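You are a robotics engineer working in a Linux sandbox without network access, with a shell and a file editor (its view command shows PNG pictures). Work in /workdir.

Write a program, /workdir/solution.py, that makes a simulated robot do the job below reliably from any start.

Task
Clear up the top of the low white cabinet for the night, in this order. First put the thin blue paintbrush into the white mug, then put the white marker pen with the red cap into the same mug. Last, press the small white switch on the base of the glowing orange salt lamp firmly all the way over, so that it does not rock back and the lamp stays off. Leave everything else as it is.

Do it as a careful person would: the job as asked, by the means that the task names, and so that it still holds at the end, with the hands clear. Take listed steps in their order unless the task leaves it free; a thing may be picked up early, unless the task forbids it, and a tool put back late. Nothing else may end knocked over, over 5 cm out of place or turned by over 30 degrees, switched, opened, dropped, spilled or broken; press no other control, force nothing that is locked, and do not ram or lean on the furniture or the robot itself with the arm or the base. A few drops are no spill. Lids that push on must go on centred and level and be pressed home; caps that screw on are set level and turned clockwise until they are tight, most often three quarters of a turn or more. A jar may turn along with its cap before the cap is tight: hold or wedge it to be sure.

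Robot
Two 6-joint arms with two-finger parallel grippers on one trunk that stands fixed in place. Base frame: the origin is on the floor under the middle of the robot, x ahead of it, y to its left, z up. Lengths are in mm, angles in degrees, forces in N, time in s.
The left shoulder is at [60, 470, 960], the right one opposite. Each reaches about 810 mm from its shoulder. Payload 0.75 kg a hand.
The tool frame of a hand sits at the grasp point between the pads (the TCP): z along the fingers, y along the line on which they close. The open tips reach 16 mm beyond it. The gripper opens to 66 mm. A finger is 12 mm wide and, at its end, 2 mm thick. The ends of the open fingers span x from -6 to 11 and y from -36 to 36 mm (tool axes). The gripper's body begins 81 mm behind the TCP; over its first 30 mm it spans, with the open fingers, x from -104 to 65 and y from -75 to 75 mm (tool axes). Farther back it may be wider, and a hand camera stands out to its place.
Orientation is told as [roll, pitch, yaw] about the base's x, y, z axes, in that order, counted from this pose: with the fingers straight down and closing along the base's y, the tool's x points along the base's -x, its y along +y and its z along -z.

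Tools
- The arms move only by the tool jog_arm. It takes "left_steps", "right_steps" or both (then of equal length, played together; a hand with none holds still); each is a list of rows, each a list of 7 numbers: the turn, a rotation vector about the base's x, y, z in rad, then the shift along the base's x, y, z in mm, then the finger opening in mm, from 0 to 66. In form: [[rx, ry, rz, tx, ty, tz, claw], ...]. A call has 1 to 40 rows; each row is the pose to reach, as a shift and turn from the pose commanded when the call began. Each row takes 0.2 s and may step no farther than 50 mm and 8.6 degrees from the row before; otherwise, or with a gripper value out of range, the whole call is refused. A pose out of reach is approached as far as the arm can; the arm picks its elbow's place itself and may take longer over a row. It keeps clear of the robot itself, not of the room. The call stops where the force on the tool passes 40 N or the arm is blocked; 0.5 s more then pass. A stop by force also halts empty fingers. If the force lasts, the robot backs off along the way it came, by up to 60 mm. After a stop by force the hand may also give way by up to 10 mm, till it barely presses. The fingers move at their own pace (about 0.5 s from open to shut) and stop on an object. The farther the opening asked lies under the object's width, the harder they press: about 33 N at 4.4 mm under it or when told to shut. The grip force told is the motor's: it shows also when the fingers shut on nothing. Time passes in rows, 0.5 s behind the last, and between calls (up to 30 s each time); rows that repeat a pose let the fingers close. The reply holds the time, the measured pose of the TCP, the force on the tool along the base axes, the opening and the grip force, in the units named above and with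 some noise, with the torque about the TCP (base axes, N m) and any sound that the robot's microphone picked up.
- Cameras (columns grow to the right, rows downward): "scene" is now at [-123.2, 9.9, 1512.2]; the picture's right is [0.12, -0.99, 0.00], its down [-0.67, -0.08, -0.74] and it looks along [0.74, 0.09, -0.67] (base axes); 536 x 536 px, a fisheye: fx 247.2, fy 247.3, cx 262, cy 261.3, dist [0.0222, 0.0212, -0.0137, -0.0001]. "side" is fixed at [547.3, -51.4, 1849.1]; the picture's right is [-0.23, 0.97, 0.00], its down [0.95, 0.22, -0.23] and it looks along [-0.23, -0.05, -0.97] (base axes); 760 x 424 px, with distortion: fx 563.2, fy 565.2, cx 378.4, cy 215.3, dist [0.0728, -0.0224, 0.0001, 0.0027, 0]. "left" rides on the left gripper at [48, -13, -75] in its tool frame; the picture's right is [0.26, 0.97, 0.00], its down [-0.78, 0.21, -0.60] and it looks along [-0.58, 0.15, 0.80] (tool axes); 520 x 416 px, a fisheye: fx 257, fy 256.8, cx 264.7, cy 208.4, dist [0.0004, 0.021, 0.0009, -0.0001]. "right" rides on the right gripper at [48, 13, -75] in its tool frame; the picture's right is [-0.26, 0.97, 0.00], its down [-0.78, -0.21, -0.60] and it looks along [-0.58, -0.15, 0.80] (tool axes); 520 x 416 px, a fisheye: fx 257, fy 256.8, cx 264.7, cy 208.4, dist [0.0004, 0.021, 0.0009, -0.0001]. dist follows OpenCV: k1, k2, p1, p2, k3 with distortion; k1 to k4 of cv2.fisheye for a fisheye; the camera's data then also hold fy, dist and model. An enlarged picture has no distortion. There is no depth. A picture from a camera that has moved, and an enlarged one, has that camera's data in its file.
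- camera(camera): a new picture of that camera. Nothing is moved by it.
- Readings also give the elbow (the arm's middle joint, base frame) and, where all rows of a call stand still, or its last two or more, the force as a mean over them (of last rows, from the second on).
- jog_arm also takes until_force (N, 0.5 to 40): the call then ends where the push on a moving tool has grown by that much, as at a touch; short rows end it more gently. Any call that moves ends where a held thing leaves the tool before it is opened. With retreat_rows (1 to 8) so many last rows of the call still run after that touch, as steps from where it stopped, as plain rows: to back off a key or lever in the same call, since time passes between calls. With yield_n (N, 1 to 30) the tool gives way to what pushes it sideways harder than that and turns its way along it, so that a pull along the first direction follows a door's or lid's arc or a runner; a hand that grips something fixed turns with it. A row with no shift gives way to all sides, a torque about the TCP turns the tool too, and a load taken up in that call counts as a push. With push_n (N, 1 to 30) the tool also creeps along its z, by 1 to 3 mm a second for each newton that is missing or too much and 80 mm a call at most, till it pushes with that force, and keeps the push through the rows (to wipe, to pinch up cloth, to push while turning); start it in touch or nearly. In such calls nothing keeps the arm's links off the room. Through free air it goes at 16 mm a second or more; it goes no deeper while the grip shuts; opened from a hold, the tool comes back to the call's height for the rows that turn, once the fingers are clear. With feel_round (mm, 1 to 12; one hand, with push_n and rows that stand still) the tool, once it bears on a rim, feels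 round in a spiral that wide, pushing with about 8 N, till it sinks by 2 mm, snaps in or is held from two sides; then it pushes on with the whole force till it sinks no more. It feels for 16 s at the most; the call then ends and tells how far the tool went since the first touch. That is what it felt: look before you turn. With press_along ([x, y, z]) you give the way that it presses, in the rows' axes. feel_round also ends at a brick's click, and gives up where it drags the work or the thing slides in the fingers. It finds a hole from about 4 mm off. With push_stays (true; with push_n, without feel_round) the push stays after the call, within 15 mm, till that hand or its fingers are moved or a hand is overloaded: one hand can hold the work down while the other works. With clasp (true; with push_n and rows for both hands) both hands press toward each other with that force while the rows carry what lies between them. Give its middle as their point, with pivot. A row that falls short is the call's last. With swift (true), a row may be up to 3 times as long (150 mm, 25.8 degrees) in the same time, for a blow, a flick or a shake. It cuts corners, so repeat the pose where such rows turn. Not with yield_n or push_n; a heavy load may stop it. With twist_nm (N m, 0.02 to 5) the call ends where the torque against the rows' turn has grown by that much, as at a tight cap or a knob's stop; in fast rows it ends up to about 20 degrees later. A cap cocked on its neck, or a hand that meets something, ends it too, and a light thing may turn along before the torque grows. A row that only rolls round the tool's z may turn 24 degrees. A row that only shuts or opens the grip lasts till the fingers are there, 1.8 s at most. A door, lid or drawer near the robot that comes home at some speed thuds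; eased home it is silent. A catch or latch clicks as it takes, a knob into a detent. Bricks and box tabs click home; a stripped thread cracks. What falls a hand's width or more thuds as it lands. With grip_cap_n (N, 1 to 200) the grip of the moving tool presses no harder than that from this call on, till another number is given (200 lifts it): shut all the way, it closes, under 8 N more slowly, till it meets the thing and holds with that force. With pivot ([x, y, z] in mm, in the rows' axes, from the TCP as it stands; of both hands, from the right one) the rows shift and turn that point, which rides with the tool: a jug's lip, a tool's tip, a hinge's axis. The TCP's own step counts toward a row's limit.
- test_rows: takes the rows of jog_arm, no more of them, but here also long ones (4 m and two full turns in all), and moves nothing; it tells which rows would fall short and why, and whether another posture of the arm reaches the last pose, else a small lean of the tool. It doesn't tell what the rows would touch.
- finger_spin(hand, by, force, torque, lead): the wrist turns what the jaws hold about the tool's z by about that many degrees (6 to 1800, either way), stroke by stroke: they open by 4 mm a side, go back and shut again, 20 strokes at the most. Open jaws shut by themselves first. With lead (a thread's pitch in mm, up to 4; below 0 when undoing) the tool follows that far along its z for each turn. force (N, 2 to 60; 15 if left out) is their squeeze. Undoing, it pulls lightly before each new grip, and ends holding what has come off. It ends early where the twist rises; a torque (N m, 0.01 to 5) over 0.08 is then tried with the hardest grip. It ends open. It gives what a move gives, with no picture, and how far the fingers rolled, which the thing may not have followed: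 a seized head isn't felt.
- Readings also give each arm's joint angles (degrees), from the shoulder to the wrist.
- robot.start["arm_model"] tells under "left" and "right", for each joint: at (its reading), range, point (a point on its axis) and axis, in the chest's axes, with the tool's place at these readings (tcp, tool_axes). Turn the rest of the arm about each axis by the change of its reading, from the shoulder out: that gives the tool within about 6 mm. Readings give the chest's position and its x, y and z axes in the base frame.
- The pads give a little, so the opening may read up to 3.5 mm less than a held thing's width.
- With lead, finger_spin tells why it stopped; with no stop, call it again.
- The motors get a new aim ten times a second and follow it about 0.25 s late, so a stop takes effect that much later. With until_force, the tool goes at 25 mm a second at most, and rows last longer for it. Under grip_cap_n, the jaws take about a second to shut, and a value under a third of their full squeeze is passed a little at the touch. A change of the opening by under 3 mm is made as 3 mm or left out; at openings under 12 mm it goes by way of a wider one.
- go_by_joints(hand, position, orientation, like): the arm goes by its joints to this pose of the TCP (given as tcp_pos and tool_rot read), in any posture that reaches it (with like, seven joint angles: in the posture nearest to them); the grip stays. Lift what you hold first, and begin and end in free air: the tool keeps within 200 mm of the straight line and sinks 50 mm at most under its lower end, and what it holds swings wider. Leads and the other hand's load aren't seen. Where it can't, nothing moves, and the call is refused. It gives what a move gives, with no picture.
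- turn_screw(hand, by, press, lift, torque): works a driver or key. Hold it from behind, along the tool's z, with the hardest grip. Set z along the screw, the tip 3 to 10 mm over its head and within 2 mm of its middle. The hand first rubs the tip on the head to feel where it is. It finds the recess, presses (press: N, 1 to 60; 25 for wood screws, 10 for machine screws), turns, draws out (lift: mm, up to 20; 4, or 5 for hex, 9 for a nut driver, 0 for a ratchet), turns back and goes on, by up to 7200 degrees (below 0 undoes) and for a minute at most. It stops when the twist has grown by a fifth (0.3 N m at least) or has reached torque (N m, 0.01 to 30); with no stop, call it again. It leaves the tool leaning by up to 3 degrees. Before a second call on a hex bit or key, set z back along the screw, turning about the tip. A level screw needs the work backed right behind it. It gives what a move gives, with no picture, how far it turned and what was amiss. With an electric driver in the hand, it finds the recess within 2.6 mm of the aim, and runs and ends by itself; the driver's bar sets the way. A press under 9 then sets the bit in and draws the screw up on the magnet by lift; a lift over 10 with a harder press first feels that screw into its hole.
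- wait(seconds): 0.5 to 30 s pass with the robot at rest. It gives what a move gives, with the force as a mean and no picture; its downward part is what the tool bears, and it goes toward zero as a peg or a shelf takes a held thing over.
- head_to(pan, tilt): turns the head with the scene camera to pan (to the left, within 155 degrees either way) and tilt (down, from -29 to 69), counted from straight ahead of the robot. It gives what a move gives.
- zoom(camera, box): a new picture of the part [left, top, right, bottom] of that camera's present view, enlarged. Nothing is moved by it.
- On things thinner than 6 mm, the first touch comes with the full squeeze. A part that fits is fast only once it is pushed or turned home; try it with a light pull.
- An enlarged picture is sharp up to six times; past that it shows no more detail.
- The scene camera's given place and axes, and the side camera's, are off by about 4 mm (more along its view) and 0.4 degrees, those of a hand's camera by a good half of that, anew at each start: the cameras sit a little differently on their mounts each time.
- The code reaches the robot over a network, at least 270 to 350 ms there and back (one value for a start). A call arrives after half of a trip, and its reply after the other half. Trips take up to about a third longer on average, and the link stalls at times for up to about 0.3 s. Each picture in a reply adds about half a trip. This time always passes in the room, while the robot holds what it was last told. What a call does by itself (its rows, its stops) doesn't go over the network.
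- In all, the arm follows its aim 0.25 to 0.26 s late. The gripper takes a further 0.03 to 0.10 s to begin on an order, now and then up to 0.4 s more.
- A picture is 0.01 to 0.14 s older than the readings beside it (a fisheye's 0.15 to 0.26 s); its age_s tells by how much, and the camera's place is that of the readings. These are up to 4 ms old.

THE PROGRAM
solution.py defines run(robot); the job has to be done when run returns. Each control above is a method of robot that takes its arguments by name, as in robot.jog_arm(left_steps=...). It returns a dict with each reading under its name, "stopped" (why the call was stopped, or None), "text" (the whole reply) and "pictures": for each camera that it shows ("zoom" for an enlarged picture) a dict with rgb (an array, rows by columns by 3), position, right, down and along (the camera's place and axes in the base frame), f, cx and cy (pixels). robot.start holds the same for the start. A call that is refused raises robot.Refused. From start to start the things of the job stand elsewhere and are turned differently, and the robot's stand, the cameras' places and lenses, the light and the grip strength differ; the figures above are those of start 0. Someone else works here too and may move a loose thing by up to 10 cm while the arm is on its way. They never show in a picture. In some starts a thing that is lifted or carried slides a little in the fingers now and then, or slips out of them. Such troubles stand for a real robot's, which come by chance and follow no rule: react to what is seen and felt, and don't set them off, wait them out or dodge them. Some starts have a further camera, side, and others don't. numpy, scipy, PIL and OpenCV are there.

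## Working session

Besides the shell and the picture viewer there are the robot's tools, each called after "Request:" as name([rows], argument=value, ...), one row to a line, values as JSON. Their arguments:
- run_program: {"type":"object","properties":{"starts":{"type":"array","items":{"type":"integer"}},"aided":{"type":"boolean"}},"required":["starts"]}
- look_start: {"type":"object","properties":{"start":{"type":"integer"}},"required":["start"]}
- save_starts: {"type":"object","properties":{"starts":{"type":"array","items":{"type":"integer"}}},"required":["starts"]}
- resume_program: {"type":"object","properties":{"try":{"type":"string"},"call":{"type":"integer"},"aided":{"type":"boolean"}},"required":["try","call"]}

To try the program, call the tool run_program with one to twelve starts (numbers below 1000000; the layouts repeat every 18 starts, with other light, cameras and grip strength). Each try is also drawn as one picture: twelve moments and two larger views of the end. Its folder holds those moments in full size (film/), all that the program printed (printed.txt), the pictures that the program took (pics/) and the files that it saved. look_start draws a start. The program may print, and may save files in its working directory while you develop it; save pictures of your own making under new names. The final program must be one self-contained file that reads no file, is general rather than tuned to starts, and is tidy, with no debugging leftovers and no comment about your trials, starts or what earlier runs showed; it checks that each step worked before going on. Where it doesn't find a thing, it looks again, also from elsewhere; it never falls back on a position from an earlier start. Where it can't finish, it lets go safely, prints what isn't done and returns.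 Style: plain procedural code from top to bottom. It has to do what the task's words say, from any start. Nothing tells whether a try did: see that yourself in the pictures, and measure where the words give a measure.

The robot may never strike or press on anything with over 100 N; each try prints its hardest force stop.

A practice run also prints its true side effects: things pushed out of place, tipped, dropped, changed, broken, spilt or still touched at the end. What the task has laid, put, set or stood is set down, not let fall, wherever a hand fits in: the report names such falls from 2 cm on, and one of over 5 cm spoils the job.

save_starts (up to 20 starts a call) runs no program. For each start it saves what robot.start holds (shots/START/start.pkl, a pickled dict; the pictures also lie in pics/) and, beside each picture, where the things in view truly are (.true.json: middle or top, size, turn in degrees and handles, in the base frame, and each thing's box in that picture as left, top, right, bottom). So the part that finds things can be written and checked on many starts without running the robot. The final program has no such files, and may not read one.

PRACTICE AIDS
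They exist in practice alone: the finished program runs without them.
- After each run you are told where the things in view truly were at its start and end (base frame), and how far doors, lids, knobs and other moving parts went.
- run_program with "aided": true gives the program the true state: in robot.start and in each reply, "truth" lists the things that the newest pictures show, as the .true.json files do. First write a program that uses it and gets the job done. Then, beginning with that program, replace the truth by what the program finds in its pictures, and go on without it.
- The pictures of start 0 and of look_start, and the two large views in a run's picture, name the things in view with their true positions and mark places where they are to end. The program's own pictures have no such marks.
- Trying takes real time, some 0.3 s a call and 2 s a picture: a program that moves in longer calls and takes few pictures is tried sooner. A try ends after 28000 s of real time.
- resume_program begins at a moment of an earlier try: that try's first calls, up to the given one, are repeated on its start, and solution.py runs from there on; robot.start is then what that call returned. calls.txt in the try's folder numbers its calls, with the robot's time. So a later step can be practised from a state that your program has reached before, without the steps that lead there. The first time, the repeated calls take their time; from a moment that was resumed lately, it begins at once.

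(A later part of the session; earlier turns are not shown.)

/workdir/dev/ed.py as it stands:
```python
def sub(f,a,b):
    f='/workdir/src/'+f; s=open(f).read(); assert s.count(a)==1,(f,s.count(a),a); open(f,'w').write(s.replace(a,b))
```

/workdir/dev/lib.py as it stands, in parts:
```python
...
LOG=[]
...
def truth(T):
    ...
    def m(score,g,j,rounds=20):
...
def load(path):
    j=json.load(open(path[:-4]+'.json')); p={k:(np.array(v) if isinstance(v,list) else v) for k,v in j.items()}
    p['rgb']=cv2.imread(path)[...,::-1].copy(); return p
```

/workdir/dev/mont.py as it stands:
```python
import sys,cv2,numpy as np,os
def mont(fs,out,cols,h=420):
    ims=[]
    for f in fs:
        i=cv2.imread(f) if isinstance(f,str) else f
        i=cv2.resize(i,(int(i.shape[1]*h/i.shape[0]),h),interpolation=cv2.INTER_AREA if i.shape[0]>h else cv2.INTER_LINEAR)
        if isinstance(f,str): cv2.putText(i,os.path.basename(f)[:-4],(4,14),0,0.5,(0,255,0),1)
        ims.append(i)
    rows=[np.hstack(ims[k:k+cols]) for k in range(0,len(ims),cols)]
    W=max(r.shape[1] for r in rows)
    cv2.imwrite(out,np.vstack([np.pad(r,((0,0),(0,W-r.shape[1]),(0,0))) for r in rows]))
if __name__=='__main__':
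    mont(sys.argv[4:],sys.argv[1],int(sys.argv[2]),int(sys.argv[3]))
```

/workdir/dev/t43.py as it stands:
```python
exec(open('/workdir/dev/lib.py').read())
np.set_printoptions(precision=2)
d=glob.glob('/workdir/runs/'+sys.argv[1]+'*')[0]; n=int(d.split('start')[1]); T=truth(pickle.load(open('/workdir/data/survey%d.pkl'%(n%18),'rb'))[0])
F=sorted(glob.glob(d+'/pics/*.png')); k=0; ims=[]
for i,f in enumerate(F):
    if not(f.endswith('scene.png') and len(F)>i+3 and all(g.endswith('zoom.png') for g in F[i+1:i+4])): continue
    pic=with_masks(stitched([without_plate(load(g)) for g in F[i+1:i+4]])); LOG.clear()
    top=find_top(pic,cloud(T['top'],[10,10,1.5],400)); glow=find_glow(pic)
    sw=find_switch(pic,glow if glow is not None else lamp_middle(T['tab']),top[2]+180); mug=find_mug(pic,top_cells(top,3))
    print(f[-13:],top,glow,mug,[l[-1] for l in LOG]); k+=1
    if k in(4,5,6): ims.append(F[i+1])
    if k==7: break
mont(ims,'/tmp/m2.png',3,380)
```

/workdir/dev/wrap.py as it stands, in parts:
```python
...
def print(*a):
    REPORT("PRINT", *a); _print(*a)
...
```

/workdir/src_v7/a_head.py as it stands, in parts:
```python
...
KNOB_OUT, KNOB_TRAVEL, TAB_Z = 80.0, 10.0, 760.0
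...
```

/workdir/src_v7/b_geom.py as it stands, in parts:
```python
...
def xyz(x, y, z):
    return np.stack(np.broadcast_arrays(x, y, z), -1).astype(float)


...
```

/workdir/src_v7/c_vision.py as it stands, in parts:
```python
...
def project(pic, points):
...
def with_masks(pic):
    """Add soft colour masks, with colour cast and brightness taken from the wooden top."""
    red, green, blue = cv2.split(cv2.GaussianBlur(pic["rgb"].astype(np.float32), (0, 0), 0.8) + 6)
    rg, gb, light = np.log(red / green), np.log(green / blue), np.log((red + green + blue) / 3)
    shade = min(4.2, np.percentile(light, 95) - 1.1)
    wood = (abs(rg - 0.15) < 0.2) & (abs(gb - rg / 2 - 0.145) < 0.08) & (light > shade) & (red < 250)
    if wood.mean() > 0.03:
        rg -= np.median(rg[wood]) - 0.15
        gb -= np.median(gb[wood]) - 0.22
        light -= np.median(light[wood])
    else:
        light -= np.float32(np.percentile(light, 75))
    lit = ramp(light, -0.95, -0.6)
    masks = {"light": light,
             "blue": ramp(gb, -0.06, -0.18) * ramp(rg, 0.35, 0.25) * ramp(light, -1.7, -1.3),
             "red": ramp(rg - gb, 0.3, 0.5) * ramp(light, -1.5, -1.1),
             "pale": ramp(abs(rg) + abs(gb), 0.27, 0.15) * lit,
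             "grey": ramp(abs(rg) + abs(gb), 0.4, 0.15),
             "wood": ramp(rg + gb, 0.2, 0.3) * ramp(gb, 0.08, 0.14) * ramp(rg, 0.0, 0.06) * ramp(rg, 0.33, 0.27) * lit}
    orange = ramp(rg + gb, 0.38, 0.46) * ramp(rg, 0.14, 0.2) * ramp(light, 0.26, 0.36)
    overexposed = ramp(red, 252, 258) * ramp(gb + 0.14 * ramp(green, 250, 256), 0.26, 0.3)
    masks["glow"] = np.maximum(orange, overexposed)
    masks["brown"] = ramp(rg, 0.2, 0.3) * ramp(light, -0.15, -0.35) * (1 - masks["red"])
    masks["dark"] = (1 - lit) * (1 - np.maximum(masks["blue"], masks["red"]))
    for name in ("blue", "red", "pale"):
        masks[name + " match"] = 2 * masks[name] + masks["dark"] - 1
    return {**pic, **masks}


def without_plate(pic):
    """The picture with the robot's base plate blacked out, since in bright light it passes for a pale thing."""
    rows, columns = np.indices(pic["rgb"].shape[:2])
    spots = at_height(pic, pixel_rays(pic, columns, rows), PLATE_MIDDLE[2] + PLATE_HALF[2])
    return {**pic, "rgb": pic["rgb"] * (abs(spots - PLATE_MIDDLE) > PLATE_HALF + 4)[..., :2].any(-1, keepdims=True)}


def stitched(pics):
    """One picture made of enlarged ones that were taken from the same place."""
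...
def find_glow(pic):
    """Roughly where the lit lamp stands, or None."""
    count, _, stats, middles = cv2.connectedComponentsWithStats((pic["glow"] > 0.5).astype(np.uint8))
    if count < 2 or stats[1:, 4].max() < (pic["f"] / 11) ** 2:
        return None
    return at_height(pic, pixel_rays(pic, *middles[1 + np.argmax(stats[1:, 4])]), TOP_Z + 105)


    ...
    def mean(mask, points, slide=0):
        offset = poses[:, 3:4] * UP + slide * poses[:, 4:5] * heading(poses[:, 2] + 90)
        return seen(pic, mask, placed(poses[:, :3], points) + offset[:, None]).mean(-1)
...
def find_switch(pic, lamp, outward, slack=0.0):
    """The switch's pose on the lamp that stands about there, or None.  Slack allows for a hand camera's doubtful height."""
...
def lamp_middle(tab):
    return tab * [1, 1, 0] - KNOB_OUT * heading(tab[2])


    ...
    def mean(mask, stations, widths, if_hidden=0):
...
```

View /tmp/m.png

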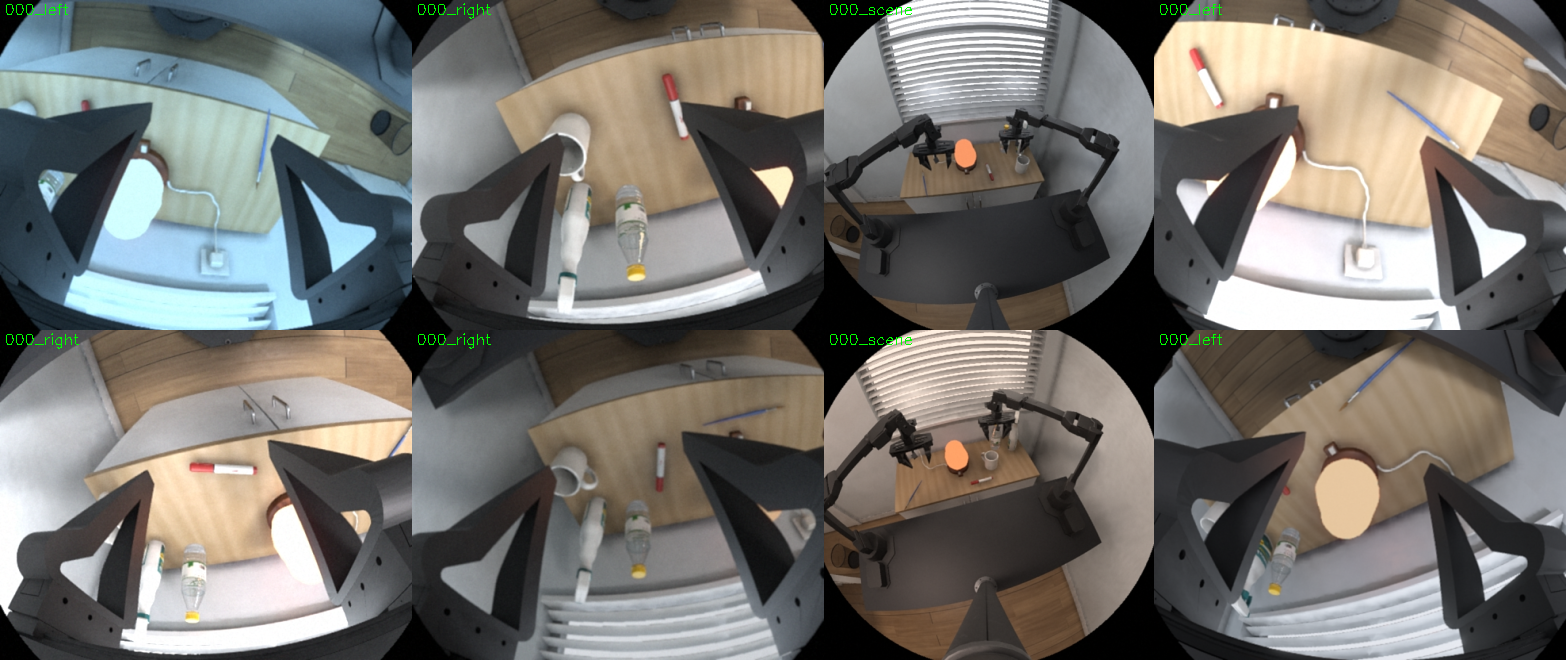

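Request:
run_program(starts=[1094,1194,1199,1036,1115,1107,1089,1097,1058,1143,1012,1009])

```text
start 1094: the program ran to its end; ended at 580 s after 333 calls; force stops 2, the hardest at 40 N; side effects: none; picture: runs/053_start1094/film.png
truly, at the start (base frame, mm): art brush middle [430.0, 298.0, 745.0], turned 14.0 degrees; mug middle [464.0, -328.0, 787.0], turned 0.0 degrees; marker pen middle [453.0, -121.0, 749.0], turned -173.0 degrees; lamp switch middle [470.0, 25.0, 764.0], slid to 5.0 (shut -5.0, open 5.0); lid middle [640.0, -260.0, 950.0], turned 90.0 degrees; water bottle middle [640.0, -260.0, 846.0], turned 90.0 degrees; spray bottle middle [620.0, -380.0, 875.0], turned 150.0 degrees; salt lamp middle [539.0, 20.0, 840.0], turned 90.0 degrees
truly, at the end (base frame, mm): art brush middle [473.0, -346.0, 840.0], turned -30.0 degrees; mug middle [464.0, -328.0, 787.0], turned 0.0 degrees; marker pen middle [467.0, -327.0, 814.0], turned -45.0 degrees; lamp switch middle [470.0, 7.0, 764.0], slid to -5.0 (shut -5.0, open 5.0)
truly, parts that move: lamp switch slides from -5 (shut) to 5 (open) mm: 5 at the start, -5 to 5 on the way, -5 at the end; left cabinet door turns from 0 (shut) to 105 (open) degrees: 0 at the start, 0 to 0 on the way, 0 at the end; right cabinet door turns from 0 (shut) to 105 (open) degrees: 0 at the start, 0 to 0 on the way, 0 at the end; spray bottle trigger turns from 0 (shut) to 20 (open) degrees: -0 at the start, -0 to -0 on the way, -0 at the end
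Trying again: the brush lies otherwise than it seemed.
Trying again: the brush lies otherwise than it seemed.
Trying again: the right arm's move ended early (stopped in row 6 (right hand): the held thing left the tool; the commanded pose is now the measured one).
Trying again: the right arm's move ended early (stopped in row 4 (right hand): the held thing left the tool; the commanded pose is now the measured one).
Trying again: the hand camera doesn't show the switch.
Trying again: the hand camera doesn't show the switch.
Done: put the paintbrush into the mug.
Done: put the marker into the mug.
Done: switch the lamp off.

start 1194: the program ran to its end; ended at 383 s after 235 calls; force stops 0; side effects: none; picture: runs/053_start1194/film.png
truly, at the start (base frame, mm): art brush middle [396.0, 272.0, 745.0], turned 71.0 degrees; mug middle [341.0, -430.0, 787.0], turned -159.0 degrees; marker pen middle [396.0, -188.0, 749.0], turned -145.0 degrees; lamp switch middle [420.0, -25.0, 764.0], slid to 5.0 (shut -5.0, open 5.0); lid middle [590.0, -310.0, 950.0], turned 90.0 degrees; water bottle middle [590.0, -310.0, 846.0], turned 90.0 degrees; salt lamp middle [489.0, -30.0, 840.0], turned 90.0 degrees; spray bottle middle [570.0, -430.0, 875.0], turned 150.0 degrees; salt lamp cord middle [593.0, 159.0, 755.0]; salt lamp plug middle [688.0, 210.0, 860.0], turned -90.0 degrees
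truly, at the end (base frame, mm): art brush middle [391.0, -416.0, 841.0], turned 34.0 degrees; mug middle [341.0, -430.0, 787.0], turned -159.0 degrees; marker pen middle [367.0, -411.0, 813.0], turned 28.0 degrees; lamp switch middle [420.0, -40.0, 764.0], slid to -5.0 (shut -5.0, open 5.0); spray bottle trigger middle [602.0, -448.0, 965.0], turned to -0.0 degrees (shut 0.0, open 20.0); lid middle [590.0, -310.0, 950.0], turned 90.0 degrees; spray bottle middle [570.0, -430.0, 875.0], turned 150.0 degrees
truly, parts that move: lamp switch slides from -5 (shut) to 5 (open) mm: 5 at the start, -5 to 5 on the way, -5 at the end; left cabinet door turns from 0 (shut) to 105 (open) degrees: 0 at the start, 0 to 0 on the way, 0 at the end; right cabinet door turns from 0 (shut) to 105 (open) degrees: 0 at the start, 0 to 0 on the way, 0 at the end; spray bottle trigger turns from 0 (shut) to 20 (open) degrees: -0 at the start, -0 to -0 on the way, -0 at the end
Trying again: the brush lies otherwise than it seemed.
Done: put the paintbrush into the mug.
Done: put the marker into the mug.
Done: switch the lamp off.

start 1199: the program ran to its end; ended at 479 s after 290 calls; force stops 1, the hardest at 40 N; side effects: none; picture: runs/053_start1199/film.png
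truly, at the start (base frame, mm): art brush middle [517.0, 309.0, 745.0], turned 146.0 degrees; mug middle [513.0, -391.0, 787.0], turned 170.0 degrees; marker pen middle [484.0, -130.0, 749.0], turned -106.0 degrees; lamp switch middle [570.0, 25.0, 764.0], slid to 5.0 (shut -5.0, open 5.0); salt lamp middle [639.0, 20.0, 840.0], turned 90.0 degrees; lid middle [740.0, -260.0, 950.0], turned 90.0 degrees
truly, at the end (base frame, mm): art brush middle [544.0, -362.0, 840.0], turned 51.0 degrees; mug middle [513.0, -391.0, 787.0], turned 171.0 degrees; marker pen middle [525.0, -405.0, 815.0], turned -51.0 degrees; lamp switch middle [570.0, 14.0, 764.0], slid to -5.0 (shut -5.0, open 5.0)
truly, parts that move: lamp switch slides from -5 (shut) to 5 (open) mm: 5 at the start, -5 to 5 on the way, -5 at the end; left cabinet door turns from 0 (shut) to 105 (open) degrees: 0 at the start, 0 to 0 on the way, 0 at the end; right cabinet door turns from 0 (shut) to 105 (open) degrees: 0 at the start, 0 to 0 on the way, 0 at the end
Trying again: the brush lies otherwise than it seemed.
Trying again: the right arm's move ended early (stopped in row 7 (right hand): the held thing left the tool; the commanded pose is now the measured one).
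Trying again: the right arm's move ended early (stopped in row 15 (right hand): the held thing left the tool; the commanded pose is now the measured one).
Trying again: the right arm's move ended early (stopped in row 8 (right hand): the held thing left the tool; the commanded pose is now the measured one).
Done: put the paintbrush into the mug.
Done: put the marker into the mug.
Done: switch the lamp off.

start 1036: the program ran to its end; ended at 282 s after 183 calls; force stops 0; side effects: none; picture: runs/053_start1036/film.png
truly, at the start (base frame, mm): art brush middle [372.0, 278.0, 745.0], turned 145.0 degrees; mug middle [450.0, -219.0, 787.0], turned 37.0 degrees; marker pen middle [340.0, -141.0, 749.0], turned 91.0 degrees; lamp switch middle [420.0, -25.0, 764.0], slid to 5.0 (shut -5.0, open 5.0); lid middle [590.0, -310.0, 950.0], turned 90.0 degrees; salt lamp middle [489.0, -30.0, 840.0], turned 90.0 degrees; water bottle middle [590.0, -310.0, 846.0], turned 90.0 degrees; spray bottle trigger middle [602.0, -448.0, 965.0], turned to -0.0 degrees (shut 0.0, open 20.0); spray bottle middle [570.0, -430.0, 875.0], turned 150.0 degrees
truly, at the end (base frame, mm): art brush middle [456.0, -256.0, 840.0], turned -45.0 degrees; mug middle [450.0, -219.0, 787.0], turned 38.0 degrees; marker pen middle [449.0, -222.0, 814.0], turned 53.0 degrees; lamp switch middle [420.0, -37.0, 764.0], slid to -5.0 (shut -5.0, open 5.0); spray bottle trigger middle [602.0, -448.0, 965.0], turned to -0.0 degrees (shut 0.0, open 20.0); lid middle [590.0, -310.0, 950.0], turned 90.0 degrees; spray bottle middle [570.0, -430.0, 875.0], turned 150.0 degrees
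truly, parts that move: lamp switch slides from -5 (shut) to 5 (open) mm: 5 at the start, -5 to 5 on the way, -5 at the end; spray bottle trigger turns from 0 (shut) to 20 (open) degrees: -0 at the start, -0 to -0 on the way, -0 at the end; left cabinet door turns from 0 (shut) to 105 (open) degrees: 0 at the start, 0 to 0 on the way, 0 at the end; right cabinet door turns from 0 (shut) to 105 (open) degrees: 0 at the start, 0 to 0 on the way, 0 at the end
Done: put the paintbrush into the mug.
Done: put the marker into the mug.
Done: switch the lamp off.

start 1115: the program ran to its end; ended at 414 s after 250 calls; force stops 0; side effects: none; picture: runs/053_start1115/film.png
truly, at the start (base frame, mm): art brush middle [420.0, 53.0, 745.0], turned 96.0 degrees; mug middle [457.0, -366.0, 787.0], turned 51.0 degrees; marker pen middle [521.0, -176.0, 749.0], turned -12.0 degrees; lamp switch middle [470.0, 25.0, 764.0], slid to 5.0 (shut -5.0, open 5.0); salt lamp middle [539.0, 20.0, 840.0], turned 90.0 degrees; lid middle [640.0, -260.0, 950.0], turned 90.0 degrees; salt lamp cord middle [643.0, 209.0, 755.0]; water bottle middle [640.0, -260.0, 846.0], turned 90.0 degrees
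truly, at the end (base frame, mm): art brush middle [468.0, -354.0, 842.0], turned 30.0 degrees; mug middle [457.0, -366.0, 787.0], turned 51.0 degrees; marker pen middle [463.0, -375.0, 813.0], turned -160.0 degrees; lamp switch middle [470.0, 15.0, 764.0], slid to -5.0 (shut -5.0, open 5.0)
truly, parts that move: lamp switch slides from -5 (shut) to 5 (open) mm: 5 at the start, -5 to 5 on the way, -5 at the end; left cabinet door turns from 0 (shut) to 105 (open) degrees: 0 at the start, 0 to 0 on the way, 0 at the end; right cabinet door turns from 0 (shut) to 105 (open) degrees: 0 at the start, 0 to 0 on the way, 0 at the end; spray bottle trigger turns from 0 (shut) to 20 (open) degrees: -0 at the start, -0 to -0 on the way, -0 at the end
Done: put the paintbrush into the mug.
Done: put the marker into the mug.
Done: switch the lamp off.

start 1107: the program ran to its end; ended at 568 s after 327 calls; force stops 1, the hardest at 45 N; side effects: none; picture: runs/053_start1107/film.png
truly, at the start (base frame, mm): art brush middle [272.0, 185.0, 745.0], turned -28.0 degrees; mug middle [732.0, -167.0, 787.0], turned 106.0 degrees; marker pen middle [561.0, -1.0, 749.0], turned 39.0 degrees; lamp switch middle [456.0, 138.0, 764.0], slid to 5.0 (shut -5.0, open 5.0); salt lamp middle [508.0, 183.0, 840.0], turned 135.0 degrees; salt lamp plug middle [479.0, 494.0, 860.0], turned -45.0 degrees; salt lamp cord middle [449.0, 390.0, 755.0]
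truly, at the end (base frame, mm): art brush middle [745.0, -146.0, 852.0], turned 76.0 degrees; mug middle [732.0, -167.0, 787.0], turned 106.0 degrees; marker pen middle [736.0, -194.0, 814.0], turned 34.0 degrees; lamp switch middle [464.0, 130.0, 764.0], slid to -5.0 (shut -5.0, open 5.0); salt lamp plug middle [479.0, 494.0, 860.0], turned -45.0 degrees; salt lamp cord middle [448.0, 390.0, 755.0]
truly, parts that move: lamp switch slides from -5 (shut) to 5 (open) mm: 5 at the start, -5 to 5 on the way, -5 at the end; left cabinet door turns from 0 (shut) to 105 (open) degrees: 0 at the start, 0 to 0 on the way, 0 at the end; right cabinet door turns from 0 (shut) to 105 (open) degrees: 0 at the start, 0 to 0 on the way, 0 at the end; spray bottle trigger turns from 0 (shut) to 20 (open) degrees: -0 at the start, -0 to -0 on the way, -0 at the end
Trying again: the brush lies otherwise than it seemed.
Trying again: the brush is not in the fingers.
Done: put the paintbrush into the mug.
Done: put the marker into the mug.
Done: switch the lamp off.

start 1089: the program ran to its end; ended at 313 s after 194 calls; force stops 1, the hardest at 40 N; side effects: none; picture: runs/053_start1089/film.png
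truly, at the start (base frame, mm): art brush middle [272.0, 185.0, 745.0], turned -28.0 degrees; mug middle [732.0, -167.0, 787.0], turned 106.0 degrees; marker pen middle [561.0, -1.0, 749.0], turned 39.0 degrees; lamp switch middle [456.0, 138.0, 764.0], slid to 5.0 (shut -5.0, open 5.0); salt lamp middle [508.0, 183.0, 840.0], turned 135.0 degrees; salt lamp cord middle [449.0, 390.0, 755.0]; salt lamp plug middle [479.0, 494.0, 860.0], turned -45.0 degrees; lid middle [778.0, 57.0, 950.0], turned 135.0 degrees
truly, at the end (base frame, mm): art brush middle [741.0, -150.0, 840.0], turned 91.0 degrees; mug middle [732.0, -167.0, 787.0], turned 106.0 degrees; marker pen middle [732.0, -196.0, 814.0], turned 33.0 degrees; lamp switch middle [465.0, 130.0, 764.0], slid to -5.0 (shut -5.0, open 5.0); salt lamp plug middle [479.0, 494.0, 860.0], turned -45.0 degrees; salt lamp cord middle [448.0, 390.0, 755.0]
truly, parts that move: lamp switch slides from -5 (shut) to 5 (open) mm: 5 at the start, -5 to 5 on the way, -5 at the end; left cabinet door turns from 0 (shut) to 105 (open) degrees: 0 at the start, 0 to 0 on the way, 0 at the end; spray bottle trigger turns from 0 (shut) to 20 (open) degrees: -0 at the start, -0 to -0 on the way, -0 at the end; right cabinet door turns from 0 (shut) to 105 (open) degrees: 0 at the start, 0 to 0 on the way, 0 at the end
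Done: put the paintbrush into the mug.
Done: put the marker into the mug.
Done: switch the lamp off.

start 1097: the program ran to its end; ended at 315 s after 191 calls; force stops 0; side effects: none; picture: runs/053_start1097/film.png
truly, at the start (base frame, mm): art brush middle [420.0, 53.0, 745.0], turned 96.0 degrees; mug middle [457.0, -366.0, 787.0], turned 51.0 degrees; marker pen middle [521.0, -176.0, 749.0], turned -12.0 degrees; lamp switch middle [470.0, 25.0, 764.0], slid to 5.0 (shut -5.0, open 5.0); salt lamp middle [538.0, 20.0, 840.0], turned 90.0 degrees; lid middle [640.0, -260.0, 950.0], turned 90.0 degrees; salt lamp cord middle [643.0, 209.0, 755.0]; spray bottle trigger middle [652.0, -398.0, 965.0], turned to -0.0 degrees (shut 0.0, open 20.0); water bottle middle [640.0, -260.0, 846.0], turned 90.0 degrees
truly, at the end (base frame, mm): art brush middle [469.0, -354.0, 841.0], turned 32.0 degrees; mug middle [457.0, -366.0, 787.0], turned 51.0 degrees; marker pen middle [447.0, -377.0, 815.0], turned -132.0 degrees; lamp switch middle [470.0, 13.0, 764.0], slid to -5.0 (shut -5.0, open 5.0)
truly, parts that move: lamp switch slides from -5 (shut) to 5 (open) mm: 5 at the start, -5 to 5 on the way, -5 at the end; spray bottle trigger turns from 0 (shut) to 20 (open) degrees: -0 at the start, -0 to -0 on the way, -0 at the end; left cabinet door turns from 0 (shut) to 105 (open) degrees: 0 at the start, 0 to 0 on the way, 0 at the end; right cabinet door turns from 0 (shut) to 105 (open) degrees: 0 at the start, 0 to 0 on the way, 0 at the end
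Done: put the paintbrush into the mug.
Done: put the marker into the mug.
Done: switch the lamp off.

start 1058: the program ran to its end; ended at 396 s after 231 calls; force stops 0; side effects: none; picture: runs/053_start1058/film.png
truly, at the start (base frame, mm): art brush middle [430.0, 298.0, 745.0], turned 14.0 degrees; mug middle [464.0, -328.0, 787.0], turned 0.0 degrees; marker pen middle [453.0, -121.0, 749.0], turned -173.0 degrees; lamp switch middle [470.0, 25.0, 764.0], slid to 5.0 (shut -5.0, open 5.0); salt lamp middle [539.0, 20.0, 840.0], turned 90.0 degrees; lid middle [640.0, -260.0, 950.0], turned 90.0 degrees
truly, at the end (base frame, mm): art brush middle [467.0, -301.0, 840.0], turned 67.0 degrees; mug middle [464.0, -328.0, 787.0], turned 0.0 degrees; marker pen middle [438.0, -338.0, 814.0], turned 60.0 degrees; lamp switch middle [470.0, 15.0, 764.0], slid to -5.0 (shut -5.0, open 5.0)
truly, parts that move: lamp switch slides from -5 (shut) to 5 (open) mm: 5 at the start, -5 to 5 on the way, -5 at the end; left cabinet door turns from 0 (shut) to 105 (open) degrees: 0 at the start, 0 to 0 on the way, 0 at the end; right cabinet door turns from 0 (shut) to 105 (open) degrees: 0 at the start, 0 to 0 on the way, 0 at the end; spray bottle trigger turns from 0 (shut) to 20 (open) degrees: -0 at the start, -0 to -0 on the way, -0 at the end
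Trying again: the brush lies otherwise than it seemed.
Done: put the paintbrush into the mug.
Done: put the marker into the mug.
Done: switch the lamp off.

start 1143: the program ran to its end; ended at 323 s after 203 calls; force stops 0; side effects: none; picture: runs/053_start1143/film.png
truly, at the start (base frame, mm): art brush middle [272.0, 185.0, 745.0], turned -28.0 degrees; mug middle [732.0, -167.0, 787.0], turned 106.0 degrees; marker pen middle [561.0, -1.0, 749.0], turned 39.0 degrees; lamp switch middle [456.0, 138.0, 764.0], slid to 5.0 (shut -5.0, open 5.0); salt lamp middle [508.0, 183.0, 840.0], turned 135.0 degrees; salt lamp plug middle [479.0, 494.0, 860.0], turned -45.0 degrees; salt lamp cord middle [449.0, 390.0, 755.0]
truly, at the end (base frame, mm): art brush middle [745.0, -147.0, 853.0], turned 65.0 degrees; mug middle [732.0, -167.0, 787.0], turned 106.0 degrees; marker pen middle [732.0, -191.0, 814.0], turned 34.0 degrees; lamp switch middle [470.0, 125.0, 764.0], slid to -5.0 (shut -5.0, open 5.0); salt lamp plug middle [479.0, 494.0, 860.0], turned -45.0 degrees; salt lamp cord middle [448.0, 387.0, 755.0]
truly, parts that move: lamp switch slides from -5 (shut) to 5 (open) mm: 5 at the start, -5 to 5 on the way, -5 at the end; left cabinet door turns from 0 (shut) to 105 (open) degrees: 0 at the start, 0 to 0 on the way, 0 at the end; right cabinet door turns from 0 (shut) to 105 (open) degrees: 0 at the start, 0 to 0 on the way, 0 at the end; spray bottle trigger turns from 0 (shut) to 20 (open) degrees: -0 at the start, -0 to -0 on the way, -0 at the end
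Done: put the paintbrush into the mug.
Done: put the marker into the mug.
Done: switch the lamp off.

start 1012: the program ran to its end; ended at 296 s after 185 calls; force stops 0; side effects: none; picture: runs/053_start1012/film.png
truly, at the start (base frame, mm): art brush middle [484.0, 288.0, 745.0], turned 14.0 degrees; mug middle [434.0, -326.0, 787.0], turned -20.0 degrees; marker pen middle [475.0, -98.0, 749.0], turned 176.0 degrees; lamp switch middle [520.0, 25.0, 764.0], slid to 5.0 (shut -5.0, open 5.0); salt lamp middle [588.0, 20.0, 840.0], turned 90.0 degrees; lid middle [690.0, -260.0, 950.0], turned 90.0 degrees
truly, at the end (base frame, mm): art brush middle [447.0, -334.0, 840.0], turned -34.0 degrees; mug middle [434.0, -326.0, 787.0], turned -20.0 degrees; marker pen middle [415.0, -334.0, 814.0], turned 77.0 degrees; lamp switch middle [520.0, 15.0, 764.0], slid to -5.0 (shut -5.0, open 5.0)
truly, parts that move: lamp switch slides from -5 (shut) to 5 (open) mm: 5 at the start, -5 to 5 on the way, -5 at the end; left cabinet door turns from 0 (shut) to 105 (open) degrees: 0 at the start, 0 to 0 on the way, 0 at the end; spray bottle trigger turns from 0 (shut) to 20 (open) degrees: -0 at the start, -0 to -0 on the way, -0 at the end; right cabinet door turns from 0 (shut) to 105 (open) degrees: 0 at the start, 0 to 0 on the way, 0 at the end
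Done: put the paintbrush into the mug.
Done: put the marker into the mug.
Done: switch the lamp off.

start 1009: the program ran to its end; ended at 295 s after 189 calls; force stops 1, the hardest at 40 N; side effects: none; picture: runs/053_start1009/film.png
truly, at the start (base frame, mm): art brush middle [468.0, 324.0, 745.0], turned -105.0 degrees; mug middle [593.0, -187.0, 787.0], turned 148.0 degrees; marker pen middle [524.0, -43.0, 749.0], turned 99.0 degrees; lamp switch middle [570.0, 25.0, 764.0], slid to 5.0 (shut -5.0, open 5.0); salt lamp middle [638.0, 20.0, 840.0], turned 90.0 degrees; lid middle [740.0, -260.0, 950.0], turned 90.0 degrees
truly, at the end (base frame, mm): art brush middle [637.0, -214.0, 840.0], turned -22.0 degrees; mug middle [593.0, -187.0, 787.0], turned 148.0 degrees; marker pen middle [607.0, -181.0, 814.0], turned 46.0 degrees; lamp switch middle [570.0, 15.0, 764.0], slid to -5.0 (shut -5.0, open 5.0)
truly, parts that move: lamp switch slides from -5 (shut) to 5 (open) mm: 5 at the start, -5 to 5 on the way, -5 at the end; left cabinet door turns from 0 (shut) to 105 (open) degrees: 0 at the start, 0 to 0 on the way, 0 at the end; right cabinet door turns from 0 (shut) to 105 (open) degrees: 0 at the start, 0 to 0 on the way, 0 at the end; spray bottle trigger turns from 0 (shut) to 20 (open) degrees: -0 at the start, -0 to -0 on the way, -0 at the end
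Done: put the paintbrush into the mug.
Done: put the marker into the mug.
Done: switch the lamp off.
```

```bash
cd /workdir; R=runs/053_start1094; ls $R/pics | grep -v json | grep "left\|right" | tr '\n' ' '; cat > dev/t51.py <<'E'
exec(open('/workdir/dev/lib.py').read())
for f in sys.argv[1:]:
    p=load(f); red,green,blue=cv2.split(cv2.GaussianBlur(p["rgb"].astype(np.float32),(0,0),0.8)+6)
    rg,gb,light=np.log(red/green),np.log(green/blue),np.log((red+green+blue)/3)
    ok=light>4.2
    H,a,b=np.histogram2d(rg[ok],gb[ok],[np.arange(-.5,.6,.03),np.arange(-.4,.5,.03)])
    out=[]
    for k in range(3):
        i,j=np.unravel_index(H.argmax(),H.shape); out.append('(%.2f %.2f %d%%)'%(a[i]+.015,b[j]+.015,100*H[max(i-2,0):i+3,max(j-2,0):j+3].sum()/rg.size)); H[max(i-2,0):i+3,max(j-2,0):j+3]=0
    wood=(abs(rg-0.15)<0.2)&(abs(gb-rg/2-0.145)<0.08)&(light>4.2)&(red<250)
    print(f[-30:],*out,'window %.2f'%wood.mean(),np.median(rg[wood]),np.median(gb[wood]))
E
echo; python3 dev/t51.py $R/pics/*_left.png; python3 dev/mont.py /tmp/m.png 5 300 $(ls $R/pics/*_left.png | tail -n +2)
```

```text
000_left.png 000_right.png 015_left.png 017_left.png 029_left.png 033_left.png 085_right.png 090_right.png 101_left.png 104_left.png 141_right.png 143_right.png 202_right.png 204_right.png 234_right.png 238_right.png 261_right.png 264_right.png 319_left.png 328_left.png 337_right.png 342_right.png 
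53_start1094/pics/000_left.png (-0.12 0.07 30%) (-0.27 -0.17 33%) (-0.21 0.01 7%) window 0.00 -0.0026162486 0.106345095
53_start1094/pics/015_left.png (-0.12 0.07 48%) (-0.27 -0.14 11%) (-0.18 -0.05 1%) window 0.00 -0.04709467 0.08121437
53_start1094/pics/017_left.png (-0.12 0.04 49%) (-0.27 -0.14 10%) (-0.06 0.13 0%) window 0.00 -0.024779757 0.15605381
53_start1094/pics/029_left.png (-0.12 0.04 47%) (-0.06 0.13 1%) (-0.27 -0.17 3%) window 0.01 -0.040550232 0.06858575
53_start1094/pics/033_left.png (-0.12 0.04 50%) (-0.27 -0.14 4%) (-0.06 0.13 0%) window 0.00 -0.035626438 0.06634463
53_start1094/pics/101_left.png (-0.12 0.07 49%) (-0.27 -0.17 4%) (-0.03 -0.08 4%) window 0.00 -0.046689425 0.11264518
53_start1094/pics/104_left.png (-0.12 0.07 51%) (-0.27 -0.17 3%) (0.03 -0.05 3%) window 0.00 -0.03950525 0.07288045
53_start1094/pics/319_left.png (-0.12 0.04 43%) (-0.27 -0.14 10%) (-0.24 0.01 3%) window 0.00 -0.026667625 0.068243876
53_start1094/pics/328_left.png (-0.12 0.04 44%) (-0.27 -0.14 11%) (-0.27 0.01 4%) window 0.01 -0.029927488 0.067344576
```

View /tmp/m.png

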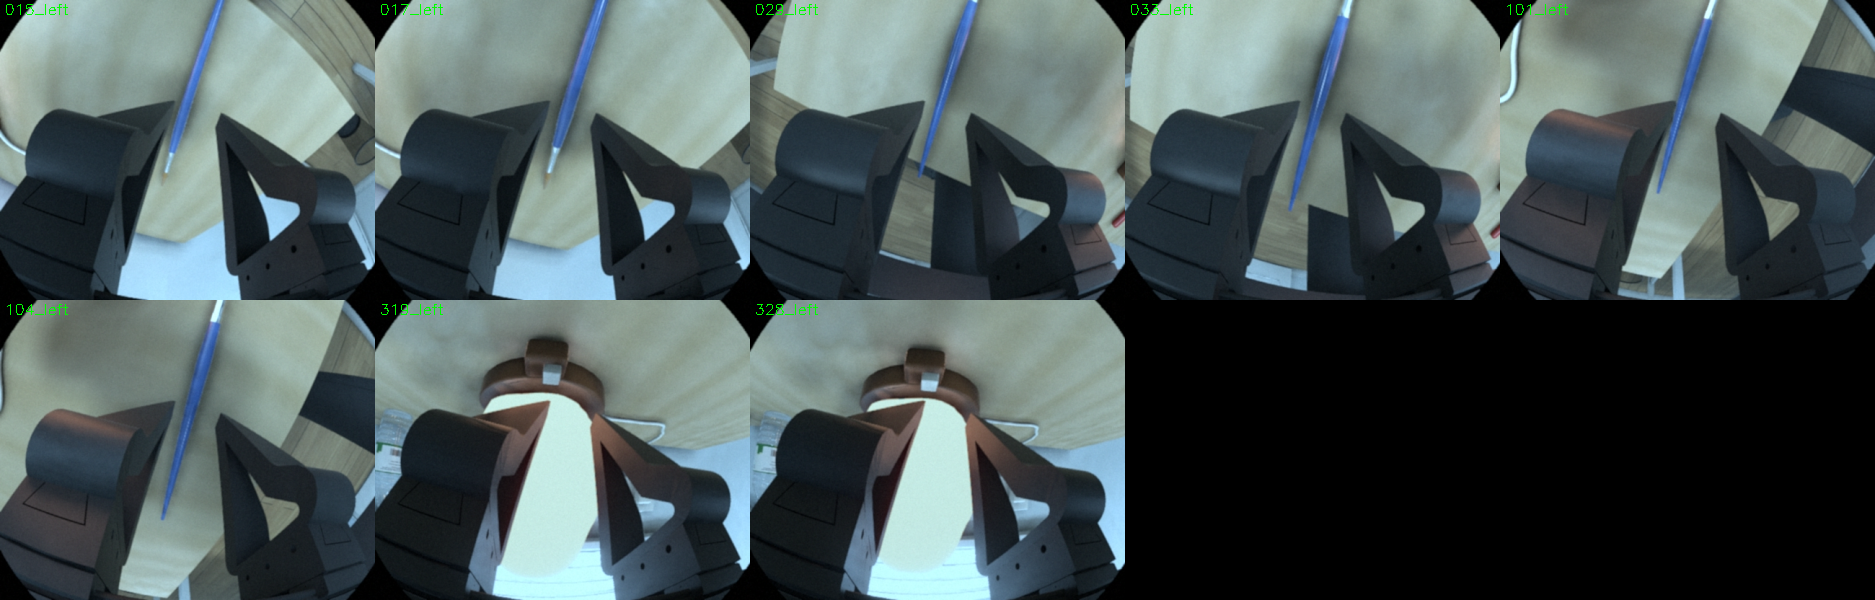

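```bash
cd /workdir; cat > dev/t49.py <<'E'
"""white balance, old and new window"""
exec(open('/workdir/dev/lib.py').read())
np.set_printoptions(precision=3)
D={}
for f in sorted(sum([glob.glob('/workdir/runs/%s*/pics/*.png'%p) for p in sys.argv[1:]],[])):
    cam=f[:-4].split('_')[-1]
    if cam=='side' or '/000_' in f or ('1094' in f and cam=='left'): continue
    rgb=cv2.imread(f)[...,::-1]
    red,green,blue=cv2.split(cv2.GaussianBlur(rgb.astype(np.float32),(0,0),0.8)+6)
    rg,gb,light=np.log(red/green),np.log(green/blue),np.log((red+green+blue)/3); o=[]
    sh=min(4.2,np.percentile(light,95)-1.1)
    for s in (.2,.45):
        wood=(abs(rg-0.15)<s)&(abs(gb-rg/2-0.145)<0.08)&(light>sh)&(red<250)
        o.append([np.median(x[wood]) for x in (rg,gb,light)] if wood.mean()>.03 else [.15,.22,np.percentile(light,75)])
    D.setdefault(cam,[]).append((*abs(np.subtract(*o)),np.median((gb-rg/2)[wood]),wood.mean(),f))
for cam,v in D.items():
    a=np.array([x[:5] for x in v]); print(cam,len(a),'\n',np.percentile(a,[0,50,95,100],axis=0),v[np.argmax(a[:,0])][-1],v[np.argmin(a[:,4])][-1])
E
python3 dev/t49.py 044 053; sed -n 1,400p runs/053_start1107/calls.txt | cut -c1-150 | grep -n -i "stop\|force" | head -20
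```

```text
scene 170 
 [[0.    0.    0.    0.111 0.077]
 [0.001 0.001 0.006 0.144 0.094]
 [0.002 0.002 0.021 0.16  0.103]
 [0.002 0.002 0.026 0.171 0.122]] /workdir/runs/053_start1089/pics/007_scene.png /workdir/runs/053_start1009/pics/005_scene.png
zoom 568 
 [[0.    0.    0.    0.102 0.168]
 [0.    0.    0.001 0.146 0.459]
 [0.001 0.002 0.012 0.168 0.601]
 [0.004 0.005 0.047 0.177 0.711]] /workdir/runs/044_start241/pics/193_zoom.png /workdir/runs/053_start1199/pics/279_zoom.png
left 75 
 [[0.    0.    0.    0.101 0.344]
 [0.    0.    0.001 0.139 0.478]
 [0.001 0.001 0.005 0.158 0.557]
 [0.001 0.002 0.011 0.161 0.576]] /workdir/runs/053_start1058/pics/240_left.png /workdir/runs/044_start245/pics/191_left.png
right 157 
 [[0.    0.    0.    0.094 0.159]
 [0.    0.    0.001 0.131 0.424]
 [0.001 0.001 0.008 0.153 0.489]
 [0.004 0.003 0.013 0.159 0.526]] /workdir/runs/053_start1199/pics/295_right.png /workdir/runs/053_start1199/pics/290_right.png
```

```bash
cd /workdir; python3 - <<'E'
import sys; sys.path.insert(0,'dev')
from ed import sub
sub('c_vision.py','''    wood = (abs(rg - 0.15) < 0.2) & (abs(gb - rg / 2 - 0.145) < 0.08) & (light > shade) & (red < 250)
''','''    wood = (abs(gb - rg / 2 - 0.145) < 0.08) & (light > shade) & (red < 250)      # as true in warm light as in cool
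''')
E
R=runs/053_start1107; head -5 $R/calls.txt; grep -n "camera\|zoom" $R/calls.txt | grep -v zoom | cut -c1-80 | head -40; python3 dev/mont.py /tmp/m.png 6 260 $(ls $R/pics/*_left.png $R/pics/*_right.png | grep -v 000_ | sort)
```

```text
1 3.7 s jog_arm
2 8.8 s jog_arm
3 10.3 s head_to
4 10.8 s camera
5 12.7 s head_to
4:4 10.8 s camera
6:6 13.1 s camera
12:12 33.2 s camera
15:15 41.6 s camera
21:21 56.5 s camera
23:23 58.9 s camera
53:53 106.6 s camera
59:59 128.6 s camera
62:62 132.2 s camera
78:78 159.3 s camera
84:84 179.7 s camera
87:87 183.5 s camera
117:117 228.8 s camera
123:123 250.8 s camera
128:128 256.8 s camera
182:182 333.3 s camera
188:188 347.9 s camera
192:192 352.8 s camera
241:241 427.0 s camera
247:247 440.7 s camera
250:250 444.1 s camera
271:271 475.7 s camera
277:277 489.2 s camera
279:279 491.7 s camera
296:296 519.4 s camera
302:302 532.9 s camera
304:304 535.2 s camera
324:324 565.8 s camera
```

View /tmp/m.png

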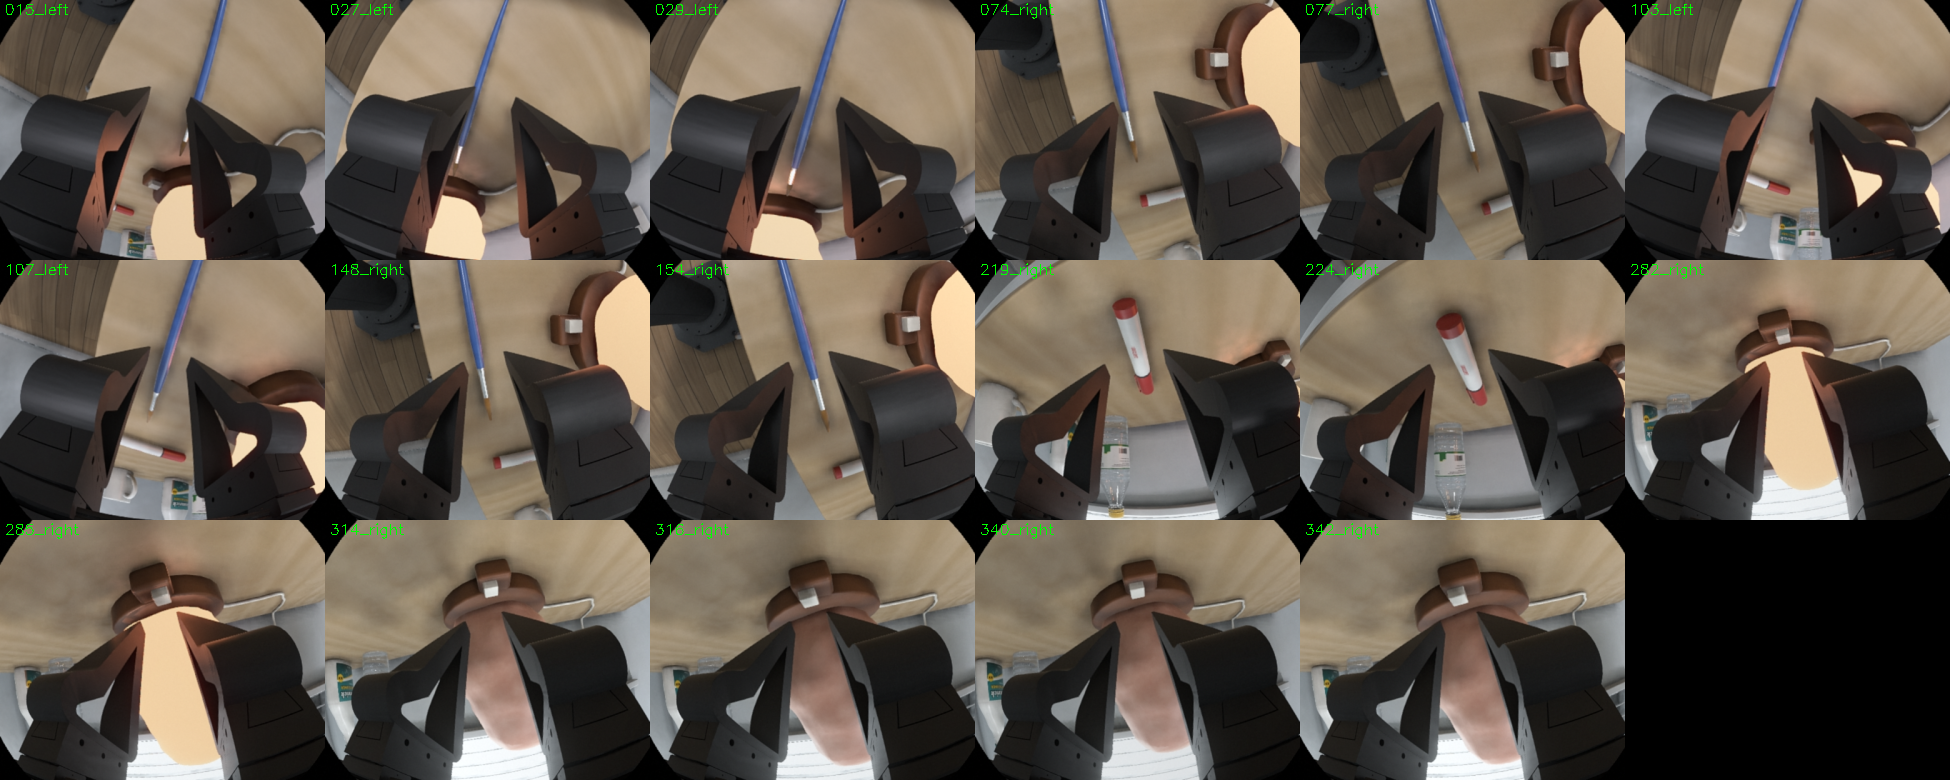

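```bash
cd /workdir; R=runs/053_start1107; ls $R/pics | grep "zoom.png" | tail -16 | tr '\n' ' '; echo; python3 dev/t43.py 053_start1107 | tail -5; cat src/h_*.py | sed -n '/def push_switch/,$p' | head -120; cat src/i_run.py
```

```text
215_zoom.png 216_zoom.png 243_zoom.png 270_zoom.png 277_zoom.png 278_zoom.png 279_zoom.png 309_zoom.png 310_zoom.png 311_zoom.png 335_zoom.png 336_zoom.png 337_zoom.png 364_zoom.png 365_zoom.png 366_zoom.png 
066_scene.png [524.54 177.    46.06] [514.88 196.95 845.  ] [ 741.78 -169.03  835.  ] [np.float64(0.85), np.float32(1.0)]
096_scene.png [525.02 177.45  46.03] [514.9  197.33 845.  ] [ 742.33 -168.21  835.  ] [np.float64(0.84), np.float32(1.0)]
141_scene.png [524.92 176.59  46.13] [514.89 196.88 845.  ] [ 743.92 -168.45  835.  ] [np.float64(0.86), np.float32(1.0)]
213_scene.png [524.83 176.34  46.21] [514.88 196.85 845.  ] [ 741.89 -169.59  835.  ] [np.float64(0.84), np.float32(0.93)]
276_scene.png [524.07 176.83  45.7 ] [514.77 197.35 845.  ] [ 742.45 -170.57  835.  ] [np.float64(0.85), np.float32(0.87)]
def push_switch(robot, world):
    """Set the fingers astride the knob, steering by the hand camera, and push it over against its stop."""
    hand, *slant = plan_switch(world)
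    set_fingers(robot, world, hand, SWITCH_OPENING)
    place, axes = switch_pose(world, *slant)
    away = unit(UP - axes[:, 2])
    travel(robot, world, hand, place + HOVER * away, axes)
    for look in range(4):
        switch = find_switch(camera_view(robot, hand), lamp_middle(world["tab"]), world["tab"][2], slack=1.0)
        if switch is None:
            raise Trouble("the hand camera doesn't show the switch")
        error = (switch[:3] - world["tab"]) * [1, 1, 0]
        correct_scene(world, error)
        world["tab"], world["knob"] = switch[:3], switch[4]
        place, axes = switch_pose(world, *slant)
        place += switch[3] * UP
        move_to(robot, world, hand, place + (24 * UP if look else 32 * away), axes)
        if look > 0 and np.linalg.norm(error) < 4:
            break
    height = sink(robot, world, hand, place, 12)
    REPORT("switch touch", round(height, 1))
    if height > 16:
        raise Trouble("the fingers met something over the switch")
    feel_along(robot, world, hand, switch_way(world), 16, 23)
    shift_by(robot, world, hand, HOVER * away - 8 * switch_way(world))


def move_rod(robot, world, kind):
    """Bring the rod into the mug, or to a place from where it can be brought there."""
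    plan = plan_pick(world, kind)
    REPORT("plan", plan)
    if plan["risk"] > MOST_RISK:
        raise Trouble(f"the {kind} lies where no hand can take it safely")
    pick_up(robot, world, kind, plan)
    if "laid" in plan:
        lay_down(robot, world, plan["laid"], plan["lay bank"])
    else:
        stand_in_mug(robot, world, plan["end"])


def back_off(robot, world):
    """Lift the hands clear of the top, draw what is still held out of the mug, and lay it down."""
    held = world["held"]
    if held and not holding(world):
        let_go(robot, world)
    for hand in SIDE:
        place, axes = pose_of(world, hand)
        if place[2] < TOP_Z + LIFT:
            shift_by(robot, world, hand, LIFT * unit(UP - axes[:, 2]))
    if world["held"]:
        hand, kind, hold = held["hand"], held["kind"], held["hold"]
        tip = min(rod_points(kind, carried(hold, *pose_of(world, hand)), 2), key=lambda point: point[2])
        if np.linalg.norm((tip - world["mug"])[:2]) < 2 * MUG_OUTER:
            shift_by(robot, world, hand, max(MUG_RIM + MUG_GAP + LIFT - tip[2], 0) * UP)
        lay_down(robot, world, *plan_rest(world, kind, hand, hold, held["home"]))


def run(robot):
    world = {"reply": robot.start, "shift": np.zeros(3), "held": None, "sighted": {}, "put in": set(),
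             "done": dict.fromkeys(STEPS, False), "opening": dict.fromkeys(SIDE, FULL_OPENING),
             "trail": {hand: np.zeros(6) for hand in SIDE}}
    troubles = 0
    for _ in range(ROUNDS):
        try:
            back_off(robot, world)
            survey(robot, world)
            step = next((name for name in STEPS if not world["done"][name]), None)
            if step is None:
                break
            if step == "switch":
                push_switch(robot, world)
            else:
                move_rod(robot, world, step)
            troubles = 0
        except (Trouble, robot.Refused) as trouble:
            troubles += 1
            world["shift"] = np.zeros(3)
            if troubles == TROUBLES_IN_A_ROW:
                print(f"Giving up: {trouble}.")
                break
            print(f"Trying again: {trouble}.")
    try:
        back_off(robot, world)
        park(robot, world)
    except (Trouble, robot.Refused) as trouble:
        print(f"The hands may not be clear: {trouble}.")
    for name, words in STEPS.items():
        print(f"{'Done' if world['done'][name] else 'Not done'}: {words}.")
```

```bash
cd /workdir; cat > dev/t52.py <<'E'
"""knob reading in the last surveys of runs"""
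exec(open('/workdir/dev/lib.py').read())
def triples(d):
    n=[int(os.path.basename(f)[:3]) for f in sorted(glob.glob(d+'/pics/*_zoom.png'))]
    return [[d+'/pics/%03d_zoom.png'%(k+i) for i in range(3)] for k in n if k+1 in n and k+2 in n]
ims=[]
for d in sorted(sum([glob.glob('/workdir/runs/%s*'%p) for p in sys.argv[2:]],[])):
    n=int(d.split('start')[1]); T=truth(pickle.load(open('/workdir/data/survey%d.pkl'%(n%18),'rb'))[0])
    for tr in triples(d)[-int(sys.argv[1]):]:
        pic=with_masks(stitched([without_plate(load(f)) for f in tr])); o=[]
        for k in range(4):
            LOG.clear(); s=find_switch(pic,lamp_middle(T['tab'])+[8,8,0],T['tab'][2]); o.append('%.1f(%.2f)'%(s[4],LOG[0][2]))
        print(n,tr[0][-12:],find_glow(pic) is not None,*o,s)
        u,v=project(pic,xyz(*s[:2],TAB_Z)).astype(int); im=np.ascontiguousarray(pic['rgb'][v-50:v+50,u-50:u+50,::-1]); ims.append(cv2.resize(im,None,fx=3,fy=3,interpolation=cv2.INTER_CUBIC))
mont(ims,'/tmp/m.png',6,300)
E
python3 dev/t52.py 4 053_start1107; grep -n "KNOB\|TAB_Z" src/a_head.py
```

```text
1107 277_zoom.png True -4.8(0.85) -4.7(0.85) -4.7(0.85) -4.8(0.85) [466.4 144.6 226.9   0.   -4.8]
1107 309_zoom.png False 2.5(0.82) 2.6(0.82) 2.6(0.82) 2.7(0.82) [469.2 141.9 229.5   0.    2.7]
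1107 335_zoom.png False 2.7(0.81) 2.8(0.81) 2.7(0.81) 2.6(0.81) [469.4 141.6 229.3   0.    2.6]
1107 364_zoom.png False 5.0(0.82) 5.0(0.82) 5.0(0.82) 5.0(0.82) [467.5 143.4 227.5   0.    5. ]
16:KNOB_OUT, KNOB_TRAVEL, TAB_Z = 80.0, 10.0, 760.0
```

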